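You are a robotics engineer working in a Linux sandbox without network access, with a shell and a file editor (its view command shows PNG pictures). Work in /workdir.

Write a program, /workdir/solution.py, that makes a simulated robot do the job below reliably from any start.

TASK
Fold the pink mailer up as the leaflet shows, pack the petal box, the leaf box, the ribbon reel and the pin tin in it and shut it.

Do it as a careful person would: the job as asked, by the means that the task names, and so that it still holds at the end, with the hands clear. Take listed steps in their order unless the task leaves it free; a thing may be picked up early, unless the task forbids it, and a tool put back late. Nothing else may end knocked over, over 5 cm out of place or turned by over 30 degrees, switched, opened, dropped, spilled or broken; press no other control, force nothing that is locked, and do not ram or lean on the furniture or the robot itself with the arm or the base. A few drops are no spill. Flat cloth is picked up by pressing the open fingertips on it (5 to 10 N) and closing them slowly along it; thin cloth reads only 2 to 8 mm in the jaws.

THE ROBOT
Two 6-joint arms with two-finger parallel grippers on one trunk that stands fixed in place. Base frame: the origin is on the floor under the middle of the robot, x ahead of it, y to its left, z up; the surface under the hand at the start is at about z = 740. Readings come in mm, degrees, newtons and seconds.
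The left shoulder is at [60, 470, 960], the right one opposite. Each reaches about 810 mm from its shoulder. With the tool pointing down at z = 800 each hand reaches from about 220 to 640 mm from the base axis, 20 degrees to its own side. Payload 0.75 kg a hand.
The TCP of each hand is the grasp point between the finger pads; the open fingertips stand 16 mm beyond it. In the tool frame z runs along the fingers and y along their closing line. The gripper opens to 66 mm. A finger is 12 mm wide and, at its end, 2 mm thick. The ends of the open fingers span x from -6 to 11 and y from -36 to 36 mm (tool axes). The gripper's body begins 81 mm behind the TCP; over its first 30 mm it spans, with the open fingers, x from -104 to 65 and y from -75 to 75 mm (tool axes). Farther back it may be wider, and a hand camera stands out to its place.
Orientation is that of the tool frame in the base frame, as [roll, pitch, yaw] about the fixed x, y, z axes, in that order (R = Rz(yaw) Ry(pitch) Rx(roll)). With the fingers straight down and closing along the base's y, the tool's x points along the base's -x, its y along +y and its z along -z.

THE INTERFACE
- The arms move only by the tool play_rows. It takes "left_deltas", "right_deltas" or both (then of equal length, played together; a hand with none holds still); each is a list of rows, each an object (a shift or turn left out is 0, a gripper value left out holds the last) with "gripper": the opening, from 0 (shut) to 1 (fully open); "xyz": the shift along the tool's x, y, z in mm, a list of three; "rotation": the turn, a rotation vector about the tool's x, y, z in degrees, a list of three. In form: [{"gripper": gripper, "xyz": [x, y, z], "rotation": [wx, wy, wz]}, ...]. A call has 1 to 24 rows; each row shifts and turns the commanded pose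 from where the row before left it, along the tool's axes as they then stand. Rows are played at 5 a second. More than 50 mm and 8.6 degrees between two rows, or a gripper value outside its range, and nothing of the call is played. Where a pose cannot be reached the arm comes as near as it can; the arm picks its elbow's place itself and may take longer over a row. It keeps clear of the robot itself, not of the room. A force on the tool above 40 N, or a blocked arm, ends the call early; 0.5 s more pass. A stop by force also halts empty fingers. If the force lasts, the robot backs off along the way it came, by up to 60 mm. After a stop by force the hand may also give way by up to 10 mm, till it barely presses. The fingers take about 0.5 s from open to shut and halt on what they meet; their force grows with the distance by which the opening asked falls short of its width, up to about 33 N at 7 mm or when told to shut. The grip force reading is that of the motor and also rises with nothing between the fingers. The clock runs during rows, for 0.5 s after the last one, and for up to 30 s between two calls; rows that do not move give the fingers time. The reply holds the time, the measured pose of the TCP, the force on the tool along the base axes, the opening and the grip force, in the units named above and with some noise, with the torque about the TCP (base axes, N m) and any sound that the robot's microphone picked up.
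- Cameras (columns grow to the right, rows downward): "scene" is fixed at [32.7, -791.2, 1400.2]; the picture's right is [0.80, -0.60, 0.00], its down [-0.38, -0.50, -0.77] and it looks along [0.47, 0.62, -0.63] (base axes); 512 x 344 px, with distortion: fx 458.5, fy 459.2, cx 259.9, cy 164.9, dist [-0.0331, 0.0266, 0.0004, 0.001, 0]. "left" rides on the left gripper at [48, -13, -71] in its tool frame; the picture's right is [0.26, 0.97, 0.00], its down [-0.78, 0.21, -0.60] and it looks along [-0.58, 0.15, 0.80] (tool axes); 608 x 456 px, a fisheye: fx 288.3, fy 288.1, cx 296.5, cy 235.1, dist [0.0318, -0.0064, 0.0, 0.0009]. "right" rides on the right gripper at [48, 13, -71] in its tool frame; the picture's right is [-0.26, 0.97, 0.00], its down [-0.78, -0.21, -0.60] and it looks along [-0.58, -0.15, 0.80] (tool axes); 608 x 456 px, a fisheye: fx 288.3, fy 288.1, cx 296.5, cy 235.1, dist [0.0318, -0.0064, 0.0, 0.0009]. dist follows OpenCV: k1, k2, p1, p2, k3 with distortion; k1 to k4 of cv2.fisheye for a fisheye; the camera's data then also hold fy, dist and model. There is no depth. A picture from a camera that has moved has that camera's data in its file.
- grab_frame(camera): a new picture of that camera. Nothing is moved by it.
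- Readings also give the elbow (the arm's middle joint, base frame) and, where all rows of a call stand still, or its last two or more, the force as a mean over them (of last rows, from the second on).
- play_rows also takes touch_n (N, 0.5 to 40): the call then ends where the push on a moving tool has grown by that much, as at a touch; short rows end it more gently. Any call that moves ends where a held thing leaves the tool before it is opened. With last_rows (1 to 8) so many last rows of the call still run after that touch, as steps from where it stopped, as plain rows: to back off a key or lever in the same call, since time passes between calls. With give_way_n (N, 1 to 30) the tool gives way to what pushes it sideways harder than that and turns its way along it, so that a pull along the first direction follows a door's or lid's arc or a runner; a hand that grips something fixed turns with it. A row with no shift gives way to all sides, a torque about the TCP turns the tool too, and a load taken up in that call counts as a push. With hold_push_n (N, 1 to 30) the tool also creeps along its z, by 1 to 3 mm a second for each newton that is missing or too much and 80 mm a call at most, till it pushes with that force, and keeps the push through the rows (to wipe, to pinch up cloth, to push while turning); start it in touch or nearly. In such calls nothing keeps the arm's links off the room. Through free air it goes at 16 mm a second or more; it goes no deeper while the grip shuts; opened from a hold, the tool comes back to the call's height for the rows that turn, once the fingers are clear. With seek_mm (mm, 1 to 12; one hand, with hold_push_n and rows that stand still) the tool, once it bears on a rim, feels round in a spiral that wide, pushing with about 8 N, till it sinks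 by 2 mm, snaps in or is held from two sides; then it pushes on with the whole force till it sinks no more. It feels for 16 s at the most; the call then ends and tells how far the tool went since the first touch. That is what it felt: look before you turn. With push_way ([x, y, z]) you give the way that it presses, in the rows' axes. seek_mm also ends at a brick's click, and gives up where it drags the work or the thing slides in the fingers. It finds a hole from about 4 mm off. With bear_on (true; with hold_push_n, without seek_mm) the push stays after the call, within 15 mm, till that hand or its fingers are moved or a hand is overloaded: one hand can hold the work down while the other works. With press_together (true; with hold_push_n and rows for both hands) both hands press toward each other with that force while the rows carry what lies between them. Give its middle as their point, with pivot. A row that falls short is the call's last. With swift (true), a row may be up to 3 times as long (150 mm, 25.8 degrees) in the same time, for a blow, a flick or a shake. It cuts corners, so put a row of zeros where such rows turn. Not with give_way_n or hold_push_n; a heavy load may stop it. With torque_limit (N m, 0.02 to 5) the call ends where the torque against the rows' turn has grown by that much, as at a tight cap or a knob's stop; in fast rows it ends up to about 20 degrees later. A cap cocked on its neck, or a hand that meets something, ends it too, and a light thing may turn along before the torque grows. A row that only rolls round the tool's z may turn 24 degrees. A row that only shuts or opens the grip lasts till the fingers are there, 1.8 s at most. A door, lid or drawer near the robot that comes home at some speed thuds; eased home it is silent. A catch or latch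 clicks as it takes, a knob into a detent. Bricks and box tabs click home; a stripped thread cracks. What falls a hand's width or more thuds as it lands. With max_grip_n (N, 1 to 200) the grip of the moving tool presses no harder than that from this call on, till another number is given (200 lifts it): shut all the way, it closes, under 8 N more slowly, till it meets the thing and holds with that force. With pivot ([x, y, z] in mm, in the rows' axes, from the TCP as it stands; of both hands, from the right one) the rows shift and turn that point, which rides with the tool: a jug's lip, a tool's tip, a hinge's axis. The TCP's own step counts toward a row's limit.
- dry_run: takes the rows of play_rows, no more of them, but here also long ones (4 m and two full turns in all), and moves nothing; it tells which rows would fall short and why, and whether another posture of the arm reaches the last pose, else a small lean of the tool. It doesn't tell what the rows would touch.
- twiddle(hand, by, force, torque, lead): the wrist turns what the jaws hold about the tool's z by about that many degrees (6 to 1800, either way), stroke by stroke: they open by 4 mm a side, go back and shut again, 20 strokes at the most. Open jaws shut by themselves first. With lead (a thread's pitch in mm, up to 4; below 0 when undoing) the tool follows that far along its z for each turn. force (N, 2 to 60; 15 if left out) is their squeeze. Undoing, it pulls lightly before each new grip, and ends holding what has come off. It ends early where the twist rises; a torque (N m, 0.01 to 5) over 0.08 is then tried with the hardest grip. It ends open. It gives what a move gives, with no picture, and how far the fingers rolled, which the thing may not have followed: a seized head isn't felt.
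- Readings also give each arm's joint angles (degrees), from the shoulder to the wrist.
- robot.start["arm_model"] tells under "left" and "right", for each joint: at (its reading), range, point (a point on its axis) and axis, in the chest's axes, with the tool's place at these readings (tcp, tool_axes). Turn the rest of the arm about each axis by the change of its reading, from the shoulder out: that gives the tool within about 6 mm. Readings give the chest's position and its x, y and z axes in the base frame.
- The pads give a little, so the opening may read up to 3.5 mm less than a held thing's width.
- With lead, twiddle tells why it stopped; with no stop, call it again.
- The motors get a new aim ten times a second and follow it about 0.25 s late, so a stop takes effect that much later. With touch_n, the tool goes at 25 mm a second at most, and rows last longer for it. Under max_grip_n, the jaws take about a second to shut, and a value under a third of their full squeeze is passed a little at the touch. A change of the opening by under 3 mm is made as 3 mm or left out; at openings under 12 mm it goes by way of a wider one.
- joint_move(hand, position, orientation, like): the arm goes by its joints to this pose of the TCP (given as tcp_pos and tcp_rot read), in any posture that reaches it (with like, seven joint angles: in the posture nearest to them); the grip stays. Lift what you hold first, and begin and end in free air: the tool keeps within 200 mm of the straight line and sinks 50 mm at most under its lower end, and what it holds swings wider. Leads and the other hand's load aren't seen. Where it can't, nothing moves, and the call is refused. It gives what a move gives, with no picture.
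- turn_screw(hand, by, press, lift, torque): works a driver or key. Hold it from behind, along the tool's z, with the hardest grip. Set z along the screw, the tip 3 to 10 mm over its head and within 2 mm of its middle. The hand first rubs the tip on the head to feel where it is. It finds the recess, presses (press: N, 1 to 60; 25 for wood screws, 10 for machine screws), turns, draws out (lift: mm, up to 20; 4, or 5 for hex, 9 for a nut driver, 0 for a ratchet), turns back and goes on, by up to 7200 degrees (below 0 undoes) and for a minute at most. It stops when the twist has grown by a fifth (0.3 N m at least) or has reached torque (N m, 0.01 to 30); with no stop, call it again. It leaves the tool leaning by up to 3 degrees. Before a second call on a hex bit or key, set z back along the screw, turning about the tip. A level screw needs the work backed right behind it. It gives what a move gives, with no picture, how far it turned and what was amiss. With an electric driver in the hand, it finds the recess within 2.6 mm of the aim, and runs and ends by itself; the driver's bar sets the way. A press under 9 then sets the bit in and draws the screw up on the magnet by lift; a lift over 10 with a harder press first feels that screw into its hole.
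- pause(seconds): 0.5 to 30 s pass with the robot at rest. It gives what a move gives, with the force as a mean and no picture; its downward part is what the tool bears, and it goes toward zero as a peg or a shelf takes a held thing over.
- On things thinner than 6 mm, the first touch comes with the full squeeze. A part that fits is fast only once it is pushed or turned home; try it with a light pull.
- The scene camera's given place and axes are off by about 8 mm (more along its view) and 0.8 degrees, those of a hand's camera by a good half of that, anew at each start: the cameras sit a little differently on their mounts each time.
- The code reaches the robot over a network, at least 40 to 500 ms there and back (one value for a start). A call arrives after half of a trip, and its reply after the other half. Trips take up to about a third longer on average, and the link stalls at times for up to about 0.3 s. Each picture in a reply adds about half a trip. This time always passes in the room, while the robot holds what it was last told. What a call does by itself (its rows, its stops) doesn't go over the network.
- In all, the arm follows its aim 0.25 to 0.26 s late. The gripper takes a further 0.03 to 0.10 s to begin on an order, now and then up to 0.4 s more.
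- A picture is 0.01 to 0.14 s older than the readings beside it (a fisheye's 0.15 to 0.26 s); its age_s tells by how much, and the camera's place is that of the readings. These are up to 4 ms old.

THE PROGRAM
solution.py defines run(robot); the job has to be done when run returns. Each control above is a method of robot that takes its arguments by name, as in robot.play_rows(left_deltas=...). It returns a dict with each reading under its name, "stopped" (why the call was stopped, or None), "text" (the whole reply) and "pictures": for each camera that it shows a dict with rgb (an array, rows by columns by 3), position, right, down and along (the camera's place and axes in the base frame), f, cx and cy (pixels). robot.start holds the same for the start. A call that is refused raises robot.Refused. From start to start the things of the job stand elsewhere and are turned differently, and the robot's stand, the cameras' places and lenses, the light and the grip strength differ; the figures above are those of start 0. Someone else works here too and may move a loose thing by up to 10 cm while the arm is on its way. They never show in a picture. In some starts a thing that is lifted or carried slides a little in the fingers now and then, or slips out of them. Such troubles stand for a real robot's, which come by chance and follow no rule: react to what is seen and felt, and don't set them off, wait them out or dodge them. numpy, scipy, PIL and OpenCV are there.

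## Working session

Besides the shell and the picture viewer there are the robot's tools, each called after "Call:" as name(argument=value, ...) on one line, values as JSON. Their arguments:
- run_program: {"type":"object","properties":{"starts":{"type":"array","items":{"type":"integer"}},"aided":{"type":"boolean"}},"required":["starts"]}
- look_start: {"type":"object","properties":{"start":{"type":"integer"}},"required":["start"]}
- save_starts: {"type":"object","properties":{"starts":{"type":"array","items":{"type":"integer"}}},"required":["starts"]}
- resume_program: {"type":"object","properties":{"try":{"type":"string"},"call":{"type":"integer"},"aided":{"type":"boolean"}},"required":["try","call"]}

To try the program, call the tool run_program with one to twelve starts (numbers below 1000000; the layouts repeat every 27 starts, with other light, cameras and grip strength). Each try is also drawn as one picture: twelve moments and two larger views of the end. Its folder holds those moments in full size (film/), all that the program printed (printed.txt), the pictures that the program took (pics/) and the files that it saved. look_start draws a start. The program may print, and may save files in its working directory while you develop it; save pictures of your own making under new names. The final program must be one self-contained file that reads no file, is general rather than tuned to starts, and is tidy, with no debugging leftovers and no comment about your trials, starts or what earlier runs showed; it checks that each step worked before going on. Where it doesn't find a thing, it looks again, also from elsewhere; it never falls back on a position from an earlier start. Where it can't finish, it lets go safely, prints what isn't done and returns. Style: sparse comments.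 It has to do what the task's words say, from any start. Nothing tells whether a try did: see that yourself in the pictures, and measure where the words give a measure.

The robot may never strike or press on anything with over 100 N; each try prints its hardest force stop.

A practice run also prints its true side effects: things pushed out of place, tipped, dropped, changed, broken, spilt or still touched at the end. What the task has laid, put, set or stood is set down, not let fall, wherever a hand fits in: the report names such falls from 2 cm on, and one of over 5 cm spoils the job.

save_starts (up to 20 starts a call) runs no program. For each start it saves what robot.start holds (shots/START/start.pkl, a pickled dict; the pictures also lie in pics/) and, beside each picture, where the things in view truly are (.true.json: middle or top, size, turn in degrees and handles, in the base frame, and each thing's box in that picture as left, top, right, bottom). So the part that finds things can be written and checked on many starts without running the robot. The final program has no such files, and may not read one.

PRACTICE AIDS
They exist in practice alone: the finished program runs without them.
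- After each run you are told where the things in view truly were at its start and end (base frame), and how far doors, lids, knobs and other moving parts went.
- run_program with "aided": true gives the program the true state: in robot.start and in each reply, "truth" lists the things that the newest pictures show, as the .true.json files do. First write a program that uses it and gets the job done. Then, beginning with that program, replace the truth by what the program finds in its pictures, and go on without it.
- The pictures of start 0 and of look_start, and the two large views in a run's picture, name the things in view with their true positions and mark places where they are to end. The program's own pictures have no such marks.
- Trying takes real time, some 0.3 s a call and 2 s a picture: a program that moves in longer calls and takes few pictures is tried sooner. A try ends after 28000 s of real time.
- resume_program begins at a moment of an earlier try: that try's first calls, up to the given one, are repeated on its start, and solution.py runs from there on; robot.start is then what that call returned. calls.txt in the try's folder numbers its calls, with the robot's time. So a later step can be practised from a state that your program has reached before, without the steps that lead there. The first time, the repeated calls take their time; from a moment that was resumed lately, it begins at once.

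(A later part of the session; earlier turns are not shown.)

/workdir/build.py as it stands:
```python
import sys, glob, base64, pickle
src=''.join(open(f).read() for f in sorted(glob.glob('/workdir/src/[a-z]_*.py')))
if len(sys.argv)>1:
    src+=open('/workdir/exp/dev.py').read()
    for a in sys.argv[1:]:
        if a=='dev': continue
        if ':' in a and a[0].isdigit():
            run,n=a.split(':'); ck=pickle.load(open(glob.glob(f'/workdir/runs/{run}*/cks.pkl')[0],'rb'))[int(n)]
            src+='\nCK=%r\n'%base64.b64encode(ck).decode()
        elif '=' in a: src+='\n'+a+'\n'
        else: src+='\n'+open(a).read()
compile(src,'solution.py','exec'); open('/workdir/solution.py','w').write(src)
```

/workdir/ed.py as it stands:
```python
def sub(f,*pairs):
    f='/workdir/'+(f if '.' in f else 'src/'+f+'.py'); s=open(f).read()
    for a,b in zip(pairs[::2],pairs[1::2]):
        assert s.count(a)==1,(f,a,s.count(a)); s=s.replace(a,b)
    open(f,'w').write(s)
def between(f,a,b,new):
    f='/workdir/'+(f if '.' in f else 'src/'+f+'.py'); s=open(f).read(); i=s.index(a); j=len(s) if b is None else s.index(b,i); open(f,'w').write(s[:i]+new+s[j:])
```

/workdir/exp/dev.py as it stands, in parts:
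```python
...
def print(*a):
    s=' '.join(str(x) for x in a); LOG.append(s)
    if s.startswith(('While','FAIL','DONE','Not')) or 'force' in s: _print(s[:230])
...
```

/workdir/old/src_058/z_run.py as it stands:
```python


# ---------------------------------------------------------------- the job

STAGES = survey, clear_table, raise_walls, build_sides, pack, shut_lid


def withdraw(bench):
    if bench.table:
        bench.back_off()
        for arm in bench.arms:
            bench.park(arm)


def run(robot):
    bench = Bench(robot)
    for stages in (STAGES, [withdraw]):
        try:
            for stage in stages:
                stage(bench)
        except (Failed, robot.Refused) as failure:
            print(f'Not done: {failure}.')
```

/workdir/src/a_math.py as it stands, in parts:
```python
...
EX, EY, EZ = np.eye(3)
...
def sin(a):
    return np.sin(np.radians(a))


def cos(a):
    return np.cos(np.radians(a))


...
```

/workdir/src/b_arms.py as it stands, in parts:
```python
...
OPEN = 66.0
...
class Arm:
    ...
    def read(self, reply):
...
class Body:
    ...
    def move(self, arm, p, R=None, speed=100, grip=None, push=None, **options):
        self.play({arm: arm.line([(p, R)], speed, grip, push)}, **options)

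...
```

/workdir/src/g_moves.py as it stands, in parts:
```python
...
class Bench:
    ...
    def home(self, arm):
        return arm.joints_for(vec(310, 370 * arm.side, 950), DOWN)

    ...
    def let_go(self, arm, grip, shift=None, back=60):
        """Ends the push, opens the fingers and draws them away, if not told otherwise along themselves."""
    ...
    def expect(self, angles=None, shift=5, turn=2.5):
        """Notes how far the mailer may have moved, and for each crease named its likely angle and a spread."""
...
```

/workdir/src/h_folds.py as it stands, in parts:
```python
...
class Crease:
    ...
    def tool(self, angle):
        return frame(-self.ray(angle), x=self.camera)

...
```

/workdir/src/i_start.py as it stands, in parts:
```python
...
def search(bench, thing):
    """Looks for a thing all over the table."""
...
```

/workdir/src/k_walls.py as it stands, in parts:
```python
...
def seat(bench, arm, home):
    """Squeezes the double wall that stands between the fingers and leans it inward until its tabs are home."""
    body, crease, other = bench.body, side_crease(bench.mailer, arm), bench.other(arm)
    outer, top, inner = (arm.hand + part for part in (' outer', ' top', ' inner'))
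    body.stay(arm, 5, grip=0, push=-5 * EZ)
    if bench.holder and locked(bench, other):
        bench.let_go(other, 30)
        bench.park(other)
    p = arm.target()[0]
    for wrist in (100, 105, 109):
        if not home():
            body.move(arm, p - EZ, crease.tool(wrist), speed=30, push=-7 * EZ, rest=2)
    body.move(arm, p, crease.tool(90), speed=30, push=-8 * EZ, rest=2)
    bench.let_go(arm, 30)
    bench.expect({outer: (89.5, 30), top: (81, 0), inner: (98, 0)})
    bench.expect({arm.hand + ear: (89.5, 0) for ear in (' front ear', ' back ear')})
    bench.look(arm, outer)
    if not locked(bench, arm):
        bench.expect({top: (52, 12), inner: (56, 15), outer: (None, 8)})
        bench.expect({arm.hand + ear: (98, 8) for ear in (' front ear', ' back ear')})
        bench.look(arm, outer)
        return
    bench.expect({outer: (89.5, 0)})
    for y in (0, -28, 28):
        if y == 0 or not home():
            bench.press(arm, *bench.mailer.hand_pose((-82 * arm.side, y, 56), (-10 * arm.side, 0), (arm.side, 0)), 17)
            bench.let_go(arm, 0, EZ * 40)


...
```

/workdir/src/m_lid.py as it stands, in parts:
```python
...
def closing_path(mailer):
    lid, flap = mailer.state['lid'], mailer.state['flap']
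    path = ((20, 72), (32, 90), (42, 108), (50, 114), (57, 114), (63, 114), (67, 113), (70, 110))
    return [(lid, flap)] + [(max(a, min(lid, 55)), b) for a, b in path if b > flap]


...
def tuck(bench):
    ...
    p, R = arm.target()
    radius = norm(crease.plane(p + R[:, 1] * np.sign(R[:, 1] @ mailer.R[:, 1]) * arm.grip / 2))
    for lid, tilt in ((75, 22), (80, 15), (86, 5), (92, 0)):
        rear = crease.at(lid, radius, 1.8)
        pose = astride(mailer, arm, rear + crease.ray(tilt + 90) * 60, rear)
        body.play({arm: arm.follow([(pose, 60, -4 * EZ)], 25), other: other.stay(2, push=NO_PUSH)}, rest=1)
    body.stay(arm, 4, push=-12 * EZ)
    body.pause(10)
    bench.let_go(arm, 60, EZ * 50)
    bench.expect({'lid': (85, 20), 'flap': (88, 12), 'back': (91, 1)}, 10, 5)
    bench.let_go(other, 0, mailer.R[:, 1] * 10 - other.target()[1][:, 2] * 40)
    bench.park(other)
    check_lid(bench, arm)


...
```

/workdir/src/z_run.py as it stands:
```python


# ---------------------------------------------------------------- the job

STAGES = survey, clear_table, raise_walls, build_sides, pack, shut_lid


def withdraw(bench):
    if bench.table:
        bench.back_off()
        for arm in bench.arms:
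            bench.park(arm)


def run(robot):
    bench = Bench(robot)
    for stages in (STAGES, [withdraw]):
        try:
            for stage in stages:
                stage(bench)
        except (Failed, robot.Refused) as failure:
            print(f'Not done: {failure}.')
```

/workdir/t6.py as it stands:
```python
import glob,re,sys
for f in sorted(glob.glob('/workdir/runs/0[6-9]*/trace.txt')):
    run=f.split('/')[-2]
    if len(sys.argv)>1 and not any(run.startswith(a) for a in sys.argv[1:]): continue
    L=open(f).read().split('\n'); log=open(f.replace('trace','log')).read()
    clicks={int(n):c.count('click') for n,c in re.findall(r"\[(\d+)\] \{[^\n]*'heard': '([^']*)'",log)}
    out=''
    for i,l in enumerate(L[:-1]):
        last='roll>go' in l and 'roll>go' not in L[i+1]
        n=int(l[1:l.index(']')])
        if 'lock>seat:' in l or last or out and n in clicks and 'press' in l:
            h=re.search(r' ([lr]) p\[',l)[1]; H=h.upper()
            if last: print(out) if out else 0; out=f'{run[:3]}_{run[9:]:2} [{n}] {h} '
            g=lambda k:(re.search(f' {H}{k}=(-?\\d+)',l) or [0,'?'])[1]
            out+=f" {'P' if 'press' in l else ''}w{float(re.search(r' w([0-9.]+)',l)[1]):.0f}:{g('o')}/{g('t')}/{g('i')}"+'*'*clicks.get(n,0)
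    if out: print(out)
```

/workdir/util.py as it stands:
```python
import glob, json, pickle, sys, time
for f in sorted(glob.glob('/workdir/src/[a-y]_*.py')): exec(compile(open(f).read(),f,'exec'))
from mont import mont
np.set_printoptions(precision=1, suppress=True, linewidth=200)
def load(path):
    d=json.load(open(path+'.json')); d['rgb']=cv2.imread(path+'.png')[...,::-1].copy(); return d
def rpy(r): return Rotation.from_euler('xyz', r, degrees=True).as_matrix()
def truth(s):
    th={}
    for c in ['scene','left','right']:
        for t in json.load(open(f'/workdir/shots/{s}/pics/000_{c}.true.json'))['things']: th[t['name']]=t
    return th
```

```bash
cd /workdir; cat > t10.py <<'E'
import glob,re,sys,numpy as np
for f in sorted(glob.glob('/workdir/runs/05[89]*/trace.txt')+glob.glob('/workdir/runs/0[6-9]*/trace.txt')):
    run=f.split('/')[-2]
    if len(sys.argv)>1 and not any(run.startswith(a) for a in sys.argv[1:]): continue
    L=[l for l in open(f).read().split('\n') if 'tuck' in l.split(' ')[1] ]; groups=[]
    for l in L:
        if 'tuck>approach' in l and ' w0.0' in l: groups.append([])
        if groups: groups[-1].append(l)
    for g in groups:
        pts=[];ey=0;fz=0;M=[]
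        for l in g:
            a=re.search(r' L=(-?\d+) T=(\d+)',l)
            if not a or 'let_go' in l: continue
            Lq,T=int(a[1]),int(a[2]); pts.append((Lq,T)); M.append([float(x) for x in re.search(r'M(-?\d+),(-?\d+),\d+ (-?\d+)',l).groups()])
            b=re.findall(r'e\[\s*(\S+)\s+(\S+)\s+(\S+)\s*\] F\[[^\]]*\] w0.0',l)
            if b and 55<Lq<70: ey=float(b[0][1])
        if len(pts)<6: continue
        P=np.array(pts,float); y=54.5-105.4*np.sin(np.radians(P[:,0]))-47.8*np.sin(np.radians(P.sum(1))); z=52.8+105.4*np.cos(np.radians(P[:,0]))+47.8*np.cos(np.radians(P.sum(1)))
        k=np.abs(z-53).argmin()
        print(run,g[0].split()[0],'at rim',pts[k],'y %.1f z %.0f'%(y[k],z[k]),'backstop ey',ey,'moved',np.array(M[k])-M[0],'end',pts[-1])
E
python3 t10.py
```

```text
058_start10 [472] at rim (62, 106) y -48.5 z 56 backstop ey 2.0 moved [ 6. -1. -1.] end (92, 88)
058_start11 [542] at rim (62, 106) y -48.5 z 56 backstop ey 1.6 moved [ 6.  0. -2.] end (92, 88)
058_start12 [496] at rim (63, 106) y -48.5 z 54 backstop ey 1.7 moved [ 5. -2. -2.] end (92, 88)
058_start14 [517] at rim (62, 107) y -47.7 z 55 backstop ey 2.5 moved [ 7. -3. -3.] end (92, 88)
058_start15 [528] at rim (66, 106) y -48.4 z 48 backstop ey 1.7 moved [ 5.  1. -3.] end (92, 88)
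058_start16 [537] at rim (62, 105) y -49.3 z 56 backstop ey 1.8 moved [ 7. -2. -2.] end (92, 88)
058_start18 [510] at rim (61, 108) y -46.8 z 57 backstop ey 0.7 moved [ 5. -1. -1.] end (92, 88)
058_start9 [549] at rim (63, 105) y -49.4 z 54 backstop ey 2.3 moved [ 5. -1. -3.] end (92, 88)
059_start13 [479] at rim (62, 106) y -48.5 z 56 backstop ey 1.6 moved [ 6. -3. -2.] end (92, 88)
059_start14 [492] at rim (63, 104) y -50.2 z 54 backstop ey 2.1 moved [ 8. -2. -4.] end (92, 88)
059_start15 [533] at rim (62, 107) y -47.7 z 55 backstop ey 1.4 moved [ 6.  0. -3.] end (92, 88)
059_start19 [523] at rim (63, 104) y -50.2 z 54 backstop ey 2.3 moved [ 5. -2. -2.] end (91, 88)
059_start21 [480] at rim (62, 106) y -48.5 z 56 backstop ey 2.3 moved [ 6.  0. -2.] end (92, 88)
059_start22 [511] at rim (63, 103) y -51.0 z 54 backstop ey 0.9 moved [ 7.  0. -2.] end (92, 88)
059_start23 [490] at rim (63, 105) y -49.4 z 54 backstop ey 2.7 moved [ 7. -2. -3.] end (92, 88)
059_start24 [532] at rim (62, 105) y -49.3 z 56 backstop ey 2.5 moved [ 6. -2. -3.] end (91, 88)
059_start25 [529] at rim (62, 104) y -50.1 z 56 backstop ey 2.8 moved [ 7.  0. -2.] end (92, 88)
059_start26 [544] at rim (63, 105) y -49.4 z 54 backstop ey 2.7 moved [ 7. -1. -3.] end (92, 88)
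059_start3 [528] at rim (66, 103) y -50.9 z 49 backstop ey 1.2 moved [ 7. -2. -2.] end (92, 88)
059_start8 [551] at rim (63, 104) y -50.2 z 54 backstop ey 2.4 moved [ 7. -3. -3.] end (92, 88)
060_start1 [576] at rim (62, 106) y -48.5 z 56 backstop ey 1.5 moved [ 5. -1. -1.] end (92, 88)
060_start15 [598] at rim (62, 106) y -48.5 z 56 backstop ey 2.9 moved [ 6. -2. -2.] end (92, 88)
060_start17 [675] at rim (62, 107) y -47.7 z 55 backstop ey 1.0 moved [ 6. -2. -3.] end (92, 88)
060_start20 [629] at rim (63, 105) y -49.4 z 54 backstop ey 2.8 moved [ 6. -2. -2.] end (92, 88)
060_start26 [571] at rim (64, 102) y -51.8 z 53 backstop ey 3.3 moved [ 7. -1. -3.] end (87, 37)
060_start26 [629] at rim (64, 104) y -50.2 z 52 backstop ey 1.8 moved [7. 1. 3.] end (92, 88)
060_start6 [625] at rim (61, 109) y -46.0 z 57 backstop ey -1.5 moved [ 5. -1. -2.] end (92, 88)
060_start8 [689] at rim (62, 104) y -50.1 z 56 backstop ey 2.7 moved [ 7. -3. -2.] end (92, 88)
```

```bash
cd /workdir; python3 - <<'E'
from ed import *
sub('k_walls','''    for wrist in (100, 105, 109):
        if not home():
            body.move(arm, p - EZ, crease.tool(wrist), speed=30, push=-7 * EZ, rest=2)
    body.move(arm, p, crease.tool(90), speed=30, push=-8 * EZ, rest=2)
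    bench.let_go(arm, 30)
''','''    for _ in range(4):
        for wrist in (100, 105, 109):
            if not home():
                body.move(arm, p - EZ, crease.tool(wrist), speed=30, push=-7 * EZ, rest=2)
        body.move(arm, p, crease.tool(90), speed=30, push=-8 * EZ, rest=2)
        if home():
            break
    # A wall that is not locked springs open, and would catch on fingers that are close to it.
    bench.let_go(arm, 30 if home() else OPEN)
''')
sub('m_lid','(42, 108), (50, 114), (57, 114), (63, 114), (67, 113), (70, 110))','(42, 108), (50, 116), (57, 118), (63, 118), (67, 116), (70, 112))',
    "bench.let_go(arm, 60, EZ * 50)\n    bench.expect({'lid': (85, 20)","bench.let_go(arm, 60, EZ * 110)\n    bench.expect({'lid': (85, 20)")
sub('g_moves','> 0.08','> 0.06')
E
OMP_NUM_THREADS=1 timeout 500 python3 fake.py 0 9 2>&1 | tail -12 | cut -c1-200; python3 build.py dev 060_start19:296
```

```text
0 t=1021 calls=404 pics=41 cpu=4 aside [590  69]>[410 330] [506 258]>[510 300]
     hands -1 fold_ear<attempt<work_throug
9 t=1017 calls=404 pics=41 cpu=4 aside [ 593 -108]>[ 560 -270] [ 274 -136]>[ 320 -330]
     hands -1 fold_ear<attempt<work_throug | leaflet 22 pick<carry<attempt<work_thro
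```

Call:
resume_program(try="060_start19", call=296, aided=true)

```text
start 19: the program ran to its end; ended at 1194 s after 285 calls; force stops 0; side effects: none; picture: runs/061_start19/film.png
truly, at the start (base frame, mm): pink mailer middle [363.0, -73.0, 741.0], turned -99.0 degrees; petal box middle [522.0, 129.0, 749.0], turned -27.0 degrees; pink mailer inside top [367.0, -73.0, 743.0], turned -99.0 degrees; leaf box middle [300.0, -395.0, 748.0], turned 107.0 degrees; ribbon reel middle [355.0, 196.0, 749.0], turned -174.0 degrees; pin tin middle [520.0, -291.0, 748.0], turned -179.0 degrees; pink mailer left outer wall middle [381.0, 41.0, 741.0], turned to -0.0 degrees (shut 90.0, open 0.0); pink mailer left wall top middle [385.0, 70.0, 741.0], turned to 0.0 degrees (shut 90.0, open 0.0); pink mailer left front ear middle [301.0, 47.0, 741.0], turned to -0.0 degrees (shut 90.0, open 0.0); pink mailer left inner wall middle [389.0, 99.0, 741.0], turned to 0.0 degrees (shut 90.0, open 0.0); pink mailer left back ear middle [458.0, 23.0, 741.0], turned to 0.0 degrees (shut 90.0, open 0.0); pink mailer front wall middle [284.0, -61.0, 741.0], turned to 0.0 degrees (shut 90.0, open 0.0); pink mailer right inner wall middle [337.0, -245.0, 741.0], turned to 0.0 degrees (shut 90.0, open 0.0); pink mailer right wall top middle [342.0, -216.0, 741.0], turned to 0.0 degrees (shut 90.0, open 0.0); pink mailer right outer wall middle [346.0, -187.0, 741.0], turned to -0.0 degrees (shut 90.0, open 0.0); pink mailer right back ear middle [426.0, -192.0, 741.0], turned to 0.0 degrees (shut 90.0, open 0.0)
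truly, at the end (base frame, mm): pink mailer inside top [349.0, 4.0, 743.0], turned -103.0 degrees; pink mailer left wall top middle [364.0, 88.0, 795.0], turned to 84.9 degrees (shut 90.0, open 0.0); pink mailer right wall top middle [326.0, -79.0, 795.0], turned to 82.0 degrees (shut 90.0, open 0.0); pink mailer left outer wall middle [365.0, 91.0, 768.0], turned to 89.5 degrees (shut 90.0, open 0.0); pink mailer right outer wall middle [325.0, -82.0, 768.0], turned to 89.5 degrees (shut 90.0, open 0.0); pink mailer left inner wall middle [363.0, 84.0, 769.0], turned to 94.3 degrees (shut 90.0, open 0.0); pink mailer right inner wall middle [327.0, -75.0, 769.0], turned to 97.2 degrees (shut 90.0, open 0.0); pink mailer left lid wing middle [362.0, 76.0, 773.0], turned to 101.8 degrees (shut 90.0, open 0.0); pink mailer right lid wing middle [329.0, -66.0, 773.0], turned to 103.3 degrees (shut 90.0, open 0.0); pink mailer front wall middle [292.0, 17.0, 768.0], turned to 89.2 degrees (shut 90.0, open 0.0); pink mailer tuck flap middle [295.0, 16.0, 767.0], turned to 88.0 degrees (shut 90.0, open 0.0); pink mailer lid middle [346.0, 4.0, 792.0], turned to 91.5 degrees (shut 90.0, open 0.0); pink mailer back wall middle [398.0, -8.0, 768.0], turned to 91.0 degrees (shut 90.0, open 0.0)
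truly, parts that move: pink mailer left outer wall turns from 90 (shut) to 0 (open) degrees: -0 at the start, -0 to 90.9 on the way, 89.5 at the end; pink mailer left wall top turns from 90 (shut) to 0 (open) degrees: 0 at the start, 0 to 99.1 on the way, 84.9 at the end; pink mailer left front ear turns from 90 (shut) to 0 (open) degrees: -0 at the start, -43.4 to 172 on the way, 89.5 at the end; pink mailer left inner wall turns from 90 (shut) to 0 (open) degrees: 0 at the start, 0 to 110.3 on the way, 94.3 at the end; pink mailer left back ear turns from 90 (shut) to 0 (open) degrees: 0 at the start, -40.2 to 172 on the way, 89.6 at the end; pink mailer front wall turns from 90 (shut) to 0 (open) degrees: 0 at the start, 0 to 150.4 on the way, 89.2 at the end; pink mailer right inner wall turns from 90 (shut) to 0 (open) degrees: 0 at the start, 0 to 110.2 on the way, 97.2 at the end; pink mailer right wall top turns from 90 (shut) to 0 (open) degrees: 0 at the start, 0 to 95.1 on the way, 82 at the end
DONE
repeats {} clicks 4
```

```bash
cd /workdir; python3 t6.py 061; python3 t10.py 061
```

```text
061_19 [308] l  w18:89/88/76 w17:89/85/81 w10:90/70/110 w13:90/80/101** w8:90/80/101
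061_start19 [526] at rim (61, 111) y -44.3 z 57 backstop ey 2.0 moved [ 6.  0. -1.] end (92, 88)
```

```bash
cd /workdir; cp -r src old/src_061; python3 build.py dev
```

```text
(no output)
```

Call:
run_program(starts=[27,29,31,32,34,35,36,37,38,39,46,53], aided=false)

```text
start 27: the program ran to its end; ended at 1207 s after 580 calls; force stops 0; side effects: none; picture: runs/062_start27/film.png
truly, at the start (base frame, mm): pink mailer middle [405.0, -123.0, 741.0], turned -100.0 degrees; petal box middle [590.0, 69.0, 749.0], turned 128.0 degrees; pink mailer inside top [409.0, -124.0, 743.0], turned -100.0 degrees; leaf box middle [316.0, -396.0, 748.0], turned -42.0 degrees; ribbon reel middle [506.0, 258.0, 749.0], turned 35.0 degrees; pin tin middle [455.0, -381.0, 748.0], turned -152.0 degrees; pink mailer right inner wall middle [375.0, -295.0, 741.0], turned to 0.0 degrees (shut 90.0, open 0.0); pink mailer right wall top middle [380.0, -266.0, 741.0], turned to 0.0 degrees (shut 90.0, open 0.0); pink mailer right outer wall middle [385.0, -236.0, 741.0], turned to -0.0 degrees (shut 90.0, open 0.0); pink mailer right front ear middle [308.0, -217.0, 741.0], turned to -0.0 degrees (shut 90.0, open 0.0); pink mailer right back ear middle [465.0, -244.0, 741.0], turned to 0.0 degrees (shut 90.0, open 0.0); pink mailer left front ear middle [345.0, -3.0, 741.0], turned to -0.0 degrees (shut 90.0, open 0.0); pink mailer left wall top middle [429.0, 20.0, 741.0], turned to 0.0 degrees (shut 90.0, open 0.0); pink mailer left outer wall middle [424.0, -10.0, 741.0], turned to -0.0 degrees (shut 90.0, open 0.0); pink mailer left inner wall middle [434.0, 49.0, 741.0], turned to 0.0 degrees (shut 90.0, open 0.0); pink mailer front wall middle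 [325.0, -109.0, 741.0], turned to 0.0 degrees (shut 90.0, open 0.0)
truly, at the end (base frame, mm): pink mailer middle [352.0, 3.0, 741.0], turned -104.0 degrees; pink mailer inside top [356.0, 2.0, 743.0], turned -104.0 degrees; pink mailer left wall top middle [373.0, 86.0, 795.0], turned to 81.3 degrees (shut 90.0, open 0.0); pink mailer right wall top middle [331.0, -80.0, 795.0], turned to 80.5 degrees (shut 90.0, open 0.0); pink mailer left outer wall middle [374.0, 89.0, 768.0], turned to 89.5 degrees (shut 90.0, open 0.0); pink mailer right outer wall middle [330.0, -83.0, 768.0], turned to 89.5 degrees (shut 90.0, open 0.0); pink mailer left inner wall middle [372.0, 82.0, 770.0], turned to 97.9 degrees (shut 90.0, open 0.0); pink mailer right inner wall middle [332.0, -76.0, 770.0], turned to 98.6 degrees (shut 90.0, open 0.0); pink mailer right lid wing middle [334.0, -67.0, 773.0], turned to 103.3 degrees (shut 90.0, open 0.0); pink mailer front wall middle [299.0, 17.0, 768.0], turned to 89.2 degrees (shut 90.0, open 0.0); pink mailer tuck flap middle [302.0, 16.0, 767.0], turned to 88.0 degrees (shut 90.0, open 0.0); pink mailer lid middle [353.0, 3.0, 792.0], turned to 91.5 degrees (shut 90.0, open 0.0); pink mailer back wall middle [404.0, -10.0, 768.0], turned to 91.0 degrees (shut 90.0, open 0.0)
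truly, parts that move: pink mailer right inner wall turns from 90 (shut) to 0 (open) degrees: 0 at the start, 0 to 109.6 on the way, 98.6 at the end; pink mailer right wall top turns from 90 (shut) to 0 (open) degrees: 0 at the start, 0 to 92.5 on the way, 80.5 at the end; pink mailer right outer wall turns from 90 (shut) to 0 (open) degrees: -0 at the start, -0 to 90.9 on the way, 89.5 at the end; pink mailer right front ear turns from 90 (shut) to 0 (open) degrees: -0 at the start, -53.7 to 172 on the way, 89.5 at the end; pink mailer right back ear turns from 90 (shut) to 0 (open) degrees: 0 at the start, -20.9 to 171.8 on the way, 89.5 at the end; pink mailer left front ear turns from 90 (shut) to 0 (open) degrees: -0 at the start, -53.7 to 172 on the way, 89.5 at the end; pink mailer left wall top turns from 90 (shut) to 0 (open) degrees: 0 at the start, 0 to 99 on the way, 81.3 at the end; pink mailer left outer wall turns from 90 (shut) to 0 (open) degrees: -0 at the start, -0 to 90.9 on the way, 89.5 at the end
DONE
repeats {} clicks 4

start 29: the program ran to its end; ended at 1191 s after 604 calls; force stops 0; side effects: none; picture: runs/062_start29/film.png
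truly, at the start (base frame, mm): pink mailer middle [317.0, -47.0, 741.0], turned -82.0 degrees; petal box middle [316.0, 302.0, 749.0], turned -133.0 degrees; pink mailer inside top [321.0, -47.0, 743.0], turned -82.0 degrees; leaf box middle [530.0, -306.0, 748.0], turned -2.0 degrees; ribbon reel middle [506.0, 164.0, 749.0], turned -87.0 degrees; pin tin middle [390.0, -415.0, 748.0], turned -122.0 degrees; pink mailer left outer wall middle [301.0, 66.0, 741.0], turned to -0.0 degrees (shut 90.0, open 0.0); pink mailer left wall top middle [297.0, 96.0, 741.0], turned to 0.0 degrees (shut 90.0, open 0.0); pink mailer left inner wall middle [293.0, 125.0, 741.0], turned to 0.0 degrees (shut 90.0, open 0.0); pink mailer left front ear middle [223.0, 49.0, 741.0], turned to -0.0 degrees (shut 90.0, open 0.0); pink mailer right outer wall middle [333.0, -161.0, 741.0], turned to -0.0 degrees (shut 90.0, open 0.0); pink mailer right wall top middle [337.0, -191.0, 741.0], turned to 0.0 degrees (shut 90.0, open 0.0); pink mailer left back ear middle [381.0, 71.0, 741.0], turned to 0.0 degrees (shut 90.0, open 0.0); pink mailer right front ear middle [253.0, -166.0, 741.0], turned to -0.0 degrees (shut 90.0, open 0.0); pink mailer right inner wall middle [341.0, -220.0, 741.0], turned to 0.0 degrees (shut 90.0, open 0.0); pink mailer right back ear middle [411.0, -144.0, 741.0], turned to 0.0 degrees (shut 90.0, open 0.0)
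truly, at the end (base frame, mm): pink mailer inside top [357.0, 5.0, 743.0], turned -102.0 degrees; pink mailer left wall top middle [371.0, 89.0, 795.0], turned to 81.1 degrees (shut 90.0, open 0.0); pink mailer right wall top middle [336.0, -78.0, 795.0], turned to 83.8 degrees (shut 90.0, open 0.0); pink mailer left outer wall middle [371.0, 92.0, 768.0], turned to 89.5 degrees (shut 90.0, open 0.0); pink mailer left inner wall middle [370.0, 85.0, 770.0], turned to 98.0 degrees (shut 90.0, open 0.0); pink mailer right outer wall middle [336.0, -81.0, 768.0], turned to 89.5 degrees (shut 90.0, open 0.0); pink mailer right inner wall middle [337.0, -74.0, 769.0], turned to 95.4 degrees (shut 90.0, open 0.0); pink mailer right lid wing middle [339.0, -66.0, 773.0], turned to 103.2 degrees (shut 90.0, open 0.0); pink mailer lid middle [354.0, 5.0, 792.0], turned to 91.5 degrees (shut 90.0, open 0.0); pink mailer front wall middle [300.0, 16.0, 768.0], turned to 89.2 degrees (shut 90.0, open 0.0); pink mailer tuck flap middle [303.0, 16.0, 767.0], turned to 88.0 degrees (shut 90.0, open 0.0); pink mailer back wall middle [406.0, -5.0, 768.0], turned to 91.0 degrees (shut 90.0, open 0.0)
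truly, parts that move: pink mailer left outer wall turns from 90 (shut) to 0 (open) degrees: -0 at the start, -0 to 90.9 on the way, 89.5 at the end; pink mailer left wall top turns from 90 (shut) to 0 (open) degrees: 0 at the start, 0 to 94.8 on the way, 81.1 at the end; pink mailer left inner wall turns from 90 (shut) to 0 (open) degrees: 0 at the start, 0 to 108.4 on the way, 98 at the end; pink mailer left front ear turns from 90 (shut) to 0 (open) degrees: -0 at the start, -49.9 to 172 on the way, 89.5 at the end; pink mailer right outer wall turns from 90 (shut) to 0 (open) degrees: -0 at the start, -0 to 90.9 on the way, 89.5 at the end; pink mailer right wall top turns from 90 (shut) to 0 (open) degrees: 0 at the start, 0 to 98.9 on the way, 83.8 at the end; pink mailer left back ear turns from 90 (shut) to 0 (open) degrees: 0 at the start, -21.2 to 172 on the way, 89.5 at the end; pink mailer right front ear turns from 90 (shut) to 0 (open) degrees: -0 at the start, -49.9 to 172 on the way, 89.5 at the end
DONE
repeats {'turn the blank': 2} clicks 4

start 31: the program ran to its end; ended at 1193 s after 613 calls; force stops 0; side effects: none; picture: runs/062_start31/film.png
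truly, at the start (base frame, mm): pink mailer middle [359.0, -64.0, 741.0], turned -59.0 degrees; petal box middle [284.0, 336.0, 749.0], turned -180.0 degrees; pink mailer inside top [362.0, -62.0, 743.0], turned -59.0 degrees; leaf box middle [486.0, -385.0, 748.0], turned -162.0 degrees; ribbon reel middle [473.0, 219.0, 749.0], turned 93.0 degrees; pin tin middle [340.0, -288.0, 748.0], turned 169.0 degrees; pink mailer left back ear middle [371.0, 70.0, 741.0], turned to 0.0 degrees (shut 90.0, open 0.0); pink mailer left inner wall middle [269.0, 85.0, 741.0], turned to 0.0 degrees (shut 90.0, open 0.0); pink mailer left wall top middle [284.0, 60.0, 741.0], turned to 0.0 degrees (shut 90.0, open 0.0); pink mailer left outer wall middle [299.0, 35.0, 741.0], turned to -0.0 degrees (shut 90.0, open 0.0); pink mailer right front ear middle [347.0, -198.0, 741.0], turned to -0.0 degrees (shut 90.0, open 0.0); pink mailer left lid wing middle [447.0, 102.0, 741.0], turned to 0.0 degrees (shut 90.0, open 0.0); pink mailer right outer wall middle [418.0, -162.0, 741.0], turned to -0.0 degrees (shut 90.0, open 0.0); pink mailer right wall top middle [434.0, -188.0, 741.0], turned to 0.0 degrees (shut 90.0, open 0.0); pink mailer right inner wall middle [449.0, -213.0, 741.0], turned to 0.0 degrees (shut 90.0, open 0.0); pink mailer front wall middle [290.0, -106.0, 741.0], turned to 0.0 degrees (shut 90.0, open 0.0)
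truly, at the end (base frame, mm): pink mailer inside top [358.0, 3.0, 743.0], turned -103.0 degrees; pink mailer left wall top middle [373.0, 87.0, 795.0], turned to 81.7 degrees (shut 90.0, open 0.0); pink mailer right wall top middle [335.0, -79.0, 795.0], turned to 82.7 degrees (shut 90.0, open 0.0); pink mailer left outer wall middle [374.0, 90.0, 768.0], turned to 89.5 degrees (shut 90.0, open 0.0); pink mailer left inner wall middle [373.0, 84.0, 769.0], turned to 97.4 degrees (shut 90.0, open 0.0); pink mailer right outer wall middle [334.0, -82.0, 768.0], turned to 89.5 degrees (shut 90.0, open 0.0); pink mailer right inner wall middle [336.0, -75.0, 769.0], turned to 96.5 degrees (shut 90.0, open 0.0); pink mailer right lid wing middle [338.0, -67.0, 773.0], turned to 103.3 degrees (shut 90.0, open 0.0); pink mailer lid middle [355.0, 4.0, 792.0], turned to 91.5 degrees (shut 90.0, open 0.0); pink mailer front wall middle [301.0, 17.0, 768.0], turned to 89.2 degrees (shut 90.0, open 0.0); pink mailer tuck flap middle [304.0, 16.0, 767.0], turned to 88.0 degrees (shut 90.0, open 0.0); pink mailer back wall middle [407.0, -8.0, 768.0], turned to 91.0 degrees (shut 90.0, open 0.0)
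truly, parts that move: pink mailer left back ear turns from 90 (shut) to 0 (open) degrees: 0 at the start, -21 to 172 on the way, 89.5 at the end; pink mailer left inner wall turns from 90 (shut) to 0 (open) degrees: 0 at the start, 0 to 109.1 on the way, 97.4 at the end; pink mailer left wall top turns from 90 (shut) to 0 (open) degrees: 0 at the start, 0 to 92.6 on the way, 81.7 at the end; pink mailer left outer wall turns from 90 (shut) to 0 (open) degrees: -0 at the start, -0 to 90.9 on the way, 89.5 at the end; pink mailer right front ear turns from 90 (shut) to 0 (open) degrees: -0 at the start, -53.7 to 172 on the way, 89.6 at the end; pink mailer left lid wing turns from 90 (shut) to 0 (open) degrees: 0 at the start, -0.4 to 172 on the way, 101.8 at the end; pink mailer right outer wall turns from 90 (shut) to 0 (open) degrees: -0 at the start, -0 to 90.9 on the way, 89.5 at the end; pink mailer right wall top turns from 90 (shut) to 0 (open) degrees: 0 at the start, 0 to 99 on the way, 82.7 at the end
DONE
repeats {} clicks 4

start 32: the program ran to its end; ended at 1202 s after 589 calls; force stops 0; side effects: none; picture: runs/062_start32/film.png
truly, at the start (base frame, mm): pink mailer middle [351.0, -71.0, 741.0], turned -78.0 degrees; petal box middle [391.0, 242.0, 749.0], turned 83.0 degrees; pink mailer inside top [354.0, -70.0, 743.0], turned -78.0 degrees; leaf box middle [381.0, -440.0, 748.0], turned -69.0 degrees; ribbon reel middle [530.0, 187.0, 749.0], turned -165.0 degrees; pin tin middle [530.0, -300.0, 748.0], turned -25.0 degrees; pink mailer left inner wall middle [314.0, 100.0, 741.0], turned to 0.0 degrees (shut 90.0, open 0.0); pink mailer left wall top middle [320.0, 71.0, 741.0], turned to 0.0 degrees (shut 90.0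, open 0.0); pink mailer left outer wall middle [326.0, 42.0, 741.0], turned to -0.0 degrees (shut 90.0, open 0.0); pink mailer left back ear middle [406.0, 52.0, 741.0], turned to 0.0 degrees (shut 90.0, open 0.0); pink mailer left front ear middle [250.0, 19.0, 741.0], turned to -0.0 degrees (shut 90.0, open 0.0); pink mailer right wall top middle [381.0, -212.0, 741.0], turned to 0.0 degrees (shut 90.0, open 0.0); pink mailer right outer wall middle [375.0, -183.0, 741.0], turned to -0.0 degrees (shut 90.0, open 0.0); pink mailer left lid wing middle [488.0, 57.0, 741.0], turned to 0.0 degrees (shut 90.0, open 0.0); pink mailer right inner wall middle [387.0, -241.0, 741.0], turned to 0.0 degrees (shut 90.0, open 0.0); pink mailer right front ear middle [296.0, -194.0, 741.0], turned to -0.0 degrees (shut 90.0, open 0.0)
truly, at the end (base frame, mm): pink mailer inside top [363.0, 6.0, 743.0], turned -104.0 degrees; pink mailer left wall top middle [380.0, 90.0, 795.0], turned to 81.7 degrees (shut 90.0, open 0.0); pink mailer right wall top middle [338.0, -75.0, 795.0], turned to 82.4 degrees (shut 90.0, open 0.0); pink mailer left outer wall middle [381.0, 93.0, 768.0], turned to 89.5 degrees (shut 90.0, open 0.0); pink mailer right outer wall middle [337.0, -78.0, 768.0], turned to 89.5 degrees (shut 90.0, open 0.0); pink mailer left inner wall middle [379.0, 86.0, 769.0], turned to 97.4 degrees (shut 90.0, open 0.0); pink mailer right inner wall middle [339.0, -71.0, 769.0], turned to 96.7 degrees (shut 90.0, open 0.0); pink mailer right lid wing middle [342.0, -63.0, 773.0], turned to 103.3 degrees (shut 90.0, open 0.0); pink mailer front wall middle [306.0, 21.0, 768.0], turned to 89.2 degrees (shut 90.0, open 0.0); pink mailer tuck flap middle [309.0, 20.0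, 767.0], turned to 88.0 degrees (shut 90.0, open 0.0); pink mailer lid middle [360.0, 7.0, 792.0], turned to 91.5 degrees (shut 90.0, open 0.0); pink mailer back wall middle [411.0, -6.0, 768.0], turned to 91.0 degrees (shut 90.0, open 0.0)
truly, parts that move: pink mailer left inner wall turns from 90 (shut) to 0 (open) degrees: 0 at the start, 0 to 106.2 on the way, 97.4 at the end; pink mailer left wall top turns from 90 (shut) to 0 (open) degrees: 0 at the start, 0 to 93.3 on the way, 81.7 at the end; pink mailer left outer wall turns from 90 (shut) to 0 (open) degrees: -0 at the start, -0 to 90.9 on the way, 89.5 at the end; pink mailer left back ear turns from 90 (shut) to 0 (open) degrees: 0 at the start, -21.1 to 172 on the way, 89.5 at the end; pink mailer left front ear turns from 90 (shut) to 0 (open) degrees: -0 at the start, -38.5 to 172 on the way, 89.5 at the end; pink mailer right wall top turns from 90 (shut) to 0 (open) degrees: 0 at the start, 0 to 99.1 on the way, 82.4 at the end; pink mailer right outer wall turns from 90 (shut) to 0 (open) degrees: -0 at the start, -0 to 90.9 on the way, 89.5 at the end; pink mailer left lid wing turns from 90 (shut) to 0 (open) degrees: 0 at the start, -0.6 to 172 on the way, 102 at the end
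DONE
repeats {'raise the front wall': 3} clicks 4

start 34: the program ran to its end; ended at 258 s after 129 calls; force stops 0; side effects: none; picture: runs/062_start34/film.png
truly, at the start (base frame, mm): pink mailer middle [287.0, -55.0, 741.0], turned -89.0 degrees; petal box middle [381.0, 284.0, 749.0], turned -107.0 degrees; pink mailer inside top [291.0, -55.0, 743.0], turned -89.0 degrees; leaf box middle [482.0, -422.0, 748.0], turned -92.0 degrees; ribbon reel middle [294.0, 310.0, 749.0], turned 82.0 degrees; pin tin middle [405.0, -340.0, 748.0], turned -103.0 degrees; pink mailer right back ear middle [369.0, -162.0, 741.0], turned to 0.0 degrees (shut 90.0, open 0.0); pink mailer left back ear middle [364.0, 56.0, 741.0], turned to 0.0 degrees (shut 90.0, open 0.0); pink mailer right lid wing middle [451.0, -147.0, 741.0], turned to 0.0 degrees (shut 90.0, open 0.0); pink mailer left outer wall middle [285.0, 60.0, 741.0], turned to -0.0 degrees (shut 90.0, open 0.0); pink mailer left wall top middle [284.0, 90.0, 741.0], turned to 0.0 degrees (shut 90.0, open 0.0); pink mailer right inner wall middle [291.0, -229.0, 741.0], turned to 0.0 degrees (shut 90.0, open 0.0); pink mailer left inner wall middle [283.0, 120.0, 741.0], turned to 0.0 degrees (shut 90.0, open 0.0); pink mailer right wall top middle [290.0, -199.0, 741.0], turned to 0.0 degrees (shut 90.0, open 0.0); pink mailer left lid wing middle [447.0, 45.0, 741.0], turned to 0.0 degrees (shut 90.0, open 0.0); pink mailer right outer wall middle [290.0, -170.0, 741.0], turned to -0.0 degrees (shut 90.0, open 0.0)
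truly, at the end (base frame, mm): pink mailer middle [287.0, -55.0, 741.0], turned -89.0 degrees; petal box middle [381.0, 284.0, 749.0], turned -107.0 degrees; pink mailer inside top [291.0, -55.0, 743.0], turned -89.0 degrees; leaf box middle [482.0, -422.0, 748.0], turned -92.0 degrees; ribbon reel middle [294.0, 310.0, 749.0], turned 82.0 degrees; pin tin middle [405.0, -340.0, 748.0], turned -103.0 degrees; pink mailer right inner wall middle [291.0, -229.0, 741.0], turned to 0.0 degrees (shut 90.0, open 0.0); pink mailer right wall top middle [290.0, -199.0, 741.0], turned to 0.0 degrees (shut 90.0, open 0.0); pink mailer right outer wall middle [290.0, -170.0, 741.0], turned to -0.0 degrees (shut 90.0, open 0.0); pink mailer right back ear middle [369.0, -162.0, 741.0], turned to 0.0 degrees (shut 90.0, open 0.0); pink mailer right front ear middle [210.0, -165.0, 741.0], turned to -0.0 degrees (shut 90.0, open 0.0); pink mailer left inner wall middle [283.0, 120.0, 741.0], turned to 0.0 degrees (shut 90.0, open 0.0); pink mailer right lid wing middle [451.0, -147.0, 741.0], turned to 0.0 degrees (shut 90.0, open 0.0); pink mailer left wall top middle [284.0, 90.0, 741.0], turned to 0.0 degrees (shut 90.0, open 0.0); pink mailer left outer wall middle [285.0, 60.0, 741.0], turned to -0.0 degrees (shut 90.0, open 0.0); pink mailer left back ear middle [364.0, 56.0, 741.0], turned to 0.0 degrees (shut 90.0, open 0.0)
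truly, parts that move: pink mailer right back ear turns from 90 (shut) to 0 (open) degrees: 0 at the start, 0 to 0 on the way, 0 at the end; pink mailer left back ear turns from 90 (shut) to 0 (open) degrees: 0 at the start, 0 to 0 on the way, 0 at the end; pink mailer right lid wing turns from 90 (shut) to 0 (open) degrees: 0 at the start, 0 to 0 on the way, 0 at the end; pink mailer left outer wall turns from 90 (shut) to 0 (open) degrees: -0 at the start, -0 to -0 on the way, -0 at the end; pink mailer left wall top turns from 90 (shut) to 0 (open) degrees: 0 at the start, 0 to 0 on the way, 0 at the end; pink mailer right inner wall turns from 90 (shut) to 0 (open) degrees: 0 at the start, 0 to 0 on the way, 0 at the end; pink mailer left inner wall turns from 90 (shut) to 0 (open) degrees: 0 at the start, 0 to 0 on the way, 0 at the end; pink mailer right wall top turns from 90 (shut) to 0 (open) degrees: 0 at the start, 0 to 0 on the way, 0 at the end
FAIL Failed('the flat mailer was not found') run:2477 survey:1465 calibrate:1431
repeats {} clicks 0

start 35: the program ran to its end; ended at 1082 s after 561 calls; force stops 0; side effects: none; picture: runs/062_start35/film.png
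truly, at the start (base frame, mm): pink mailer middle [327.0, 92.0, 741.0], turned -95.0 degrees; petal box middle [394.0, 425.0, 749.0], turned 168.0 degrees; pink mailer inside top [331.0, 92.0, 743.0], turned -95.0 degrees; leaf box middle [285.0, -286.0, 748.0], turned -173.0 degrees; ribbon reel middle [276.0, 339.0, 749.0], turned 147.0 degrees; pin tin middle [360.0, -179.0, 748.0], turned 54.0 degrees; pink mailer right wall top middle [314.0, -52.0, 741.0], turned to 0.0 degrees (shut 90.0, open 0.0); pink mailer right outer wall middle [316.0, -22.0, 741.0], turned to -0.0 degrees (shut 90.0, open 0.0); pink mailer right inner wall middle [311.0, -81.0, 741.0], turned to 0.0 degrees (shut 90.0, open 0.0); pink mailer left wall top middle [339.0, 237.0, 741.0], turned to 0.0 degrees (shut 90.0, open 0.0); pink mailer left outer wall middle [337.0, 207.0, 741.0], turned to -0.0 degrees (shut 90.0, open 0.0); pink mailer right front ear middle [238.0, -9.0, 741.0], turned to -0.0 degrees (shut 90.0, open 0.0); pink mailer left inner wall middle [342.0, 266.0, 741.0], turned to 0.0 degrees (shut 90.0, open 0.0); pink mailer left back ear middle [416.0, 194.0, 741.0], turned to 0.0 degrees (shut 90.0, open 0.0); pink mailer right back ear middle [396.0, -23.0, 741.0], turned to 0.0 degrees (shut 90.0, open 0.0); pink mailer left front ear middle [257.0, 208.0, 741.0], turned to -0.0 degrees (shut 90.0, open 0.0)
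truly, at the end (base frame, mm): pink mailer inside top [358.0, 4.0, 743.0], turned -104.0 degrees; pink mailer left wall top middle [374.0, 88.0, 795.0], turned to 83.9 degrees (shut 90.0, open 0.0); pink mailer right wall top middle [334.0, -78.0, 795.0], turned to 83.2 degrees (shut 90.0, open 0.0); pink mailer left outer wall middle [375.0, 91.0, 768.0], turned to 89.5 degrees (shut 90.0, open 0.0); pink mailer right outer wall middle [333.0, -81.0, 768.0], turned to 89.5 degrees (shut 90.0, open 0.0); pink mailer left inner wall middle [373.0, 84.0, 769.0], turned to 95.3 degrees (shut 90.0, open 0.0); pink mailer right inner wall middle [335.0, -74.0, 769.0], turned to 96.0 degrees (shut 90.0, open 0.0); pink mailer right lid wing middle [337.0, -66.0, 773.0], turned to 103.3 degrees (shut 90.0, open 0.0); pink mailer front wall middle [301.0, 18.0, 768.0], turned to 89.2 degrees (shut 90.0, open 0.0); pink mailer tuck flap middle [304.0, 17.0, 767.0], turned to 88.0 degrees (shut 90.0, open 0.0); pink mailer lid middle [355.0, 5.0, 792.0], turned to 91.5 degrees (shut 90.0, open 0.0); pink mailer back wall middle [407.0, -8.0, 768.0], turned to 91.0 degrees (shut 90.0, open 0.0)
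truly, parts that move: pink mailer right wall top turns from 90 (shut) to 0 (open) degrees: 0 at the start, 0 to 98.7 on the way, 83.2 at the end; pink mailer right outer wall turns from 90 (shut) to 0 (open) degrees: -0 at the start, -0 to 90.8 on the way, 89.5 at the end; pink mailer right inner wall turns from 90 (shut) to 0 (open) degrees: 0 at the start, 0 to 111.1 on the way, 96 at the end; pink mailer left wall top turns from 90 (shut) to 0 (open) degrees: 0 at the start, 0 to 99 on the way, 83.9 at the end; pink mailer left outer wall turns from 90 (shut) to 0 (open) degrees: -0 at the start, -0 to 90.9 on the way, 89.5 at the end; pink mailer right front ear turns from 90 (shut) to 0 (open) degrees: -0 at the start, -43.2 to 172 on the way, 89.5 at the end; pink mailer left inner wall turns from 90 (shut) to 0 (open) degrees: 0 at the start, 0 to 107.1 on the way, 95.3 at the end; pink mailer left back ear turns from 90 (shut) to 0 (open) degrees: 0 at the start, -64.2 to 172 on the way, 89.5 at the end
DONE
repeats {} clicks 4

start 36: the program ran to its end; ended at 1202 s after 623 calls; force stops 0; side effects: none; picture: runs/062_start36/film.png
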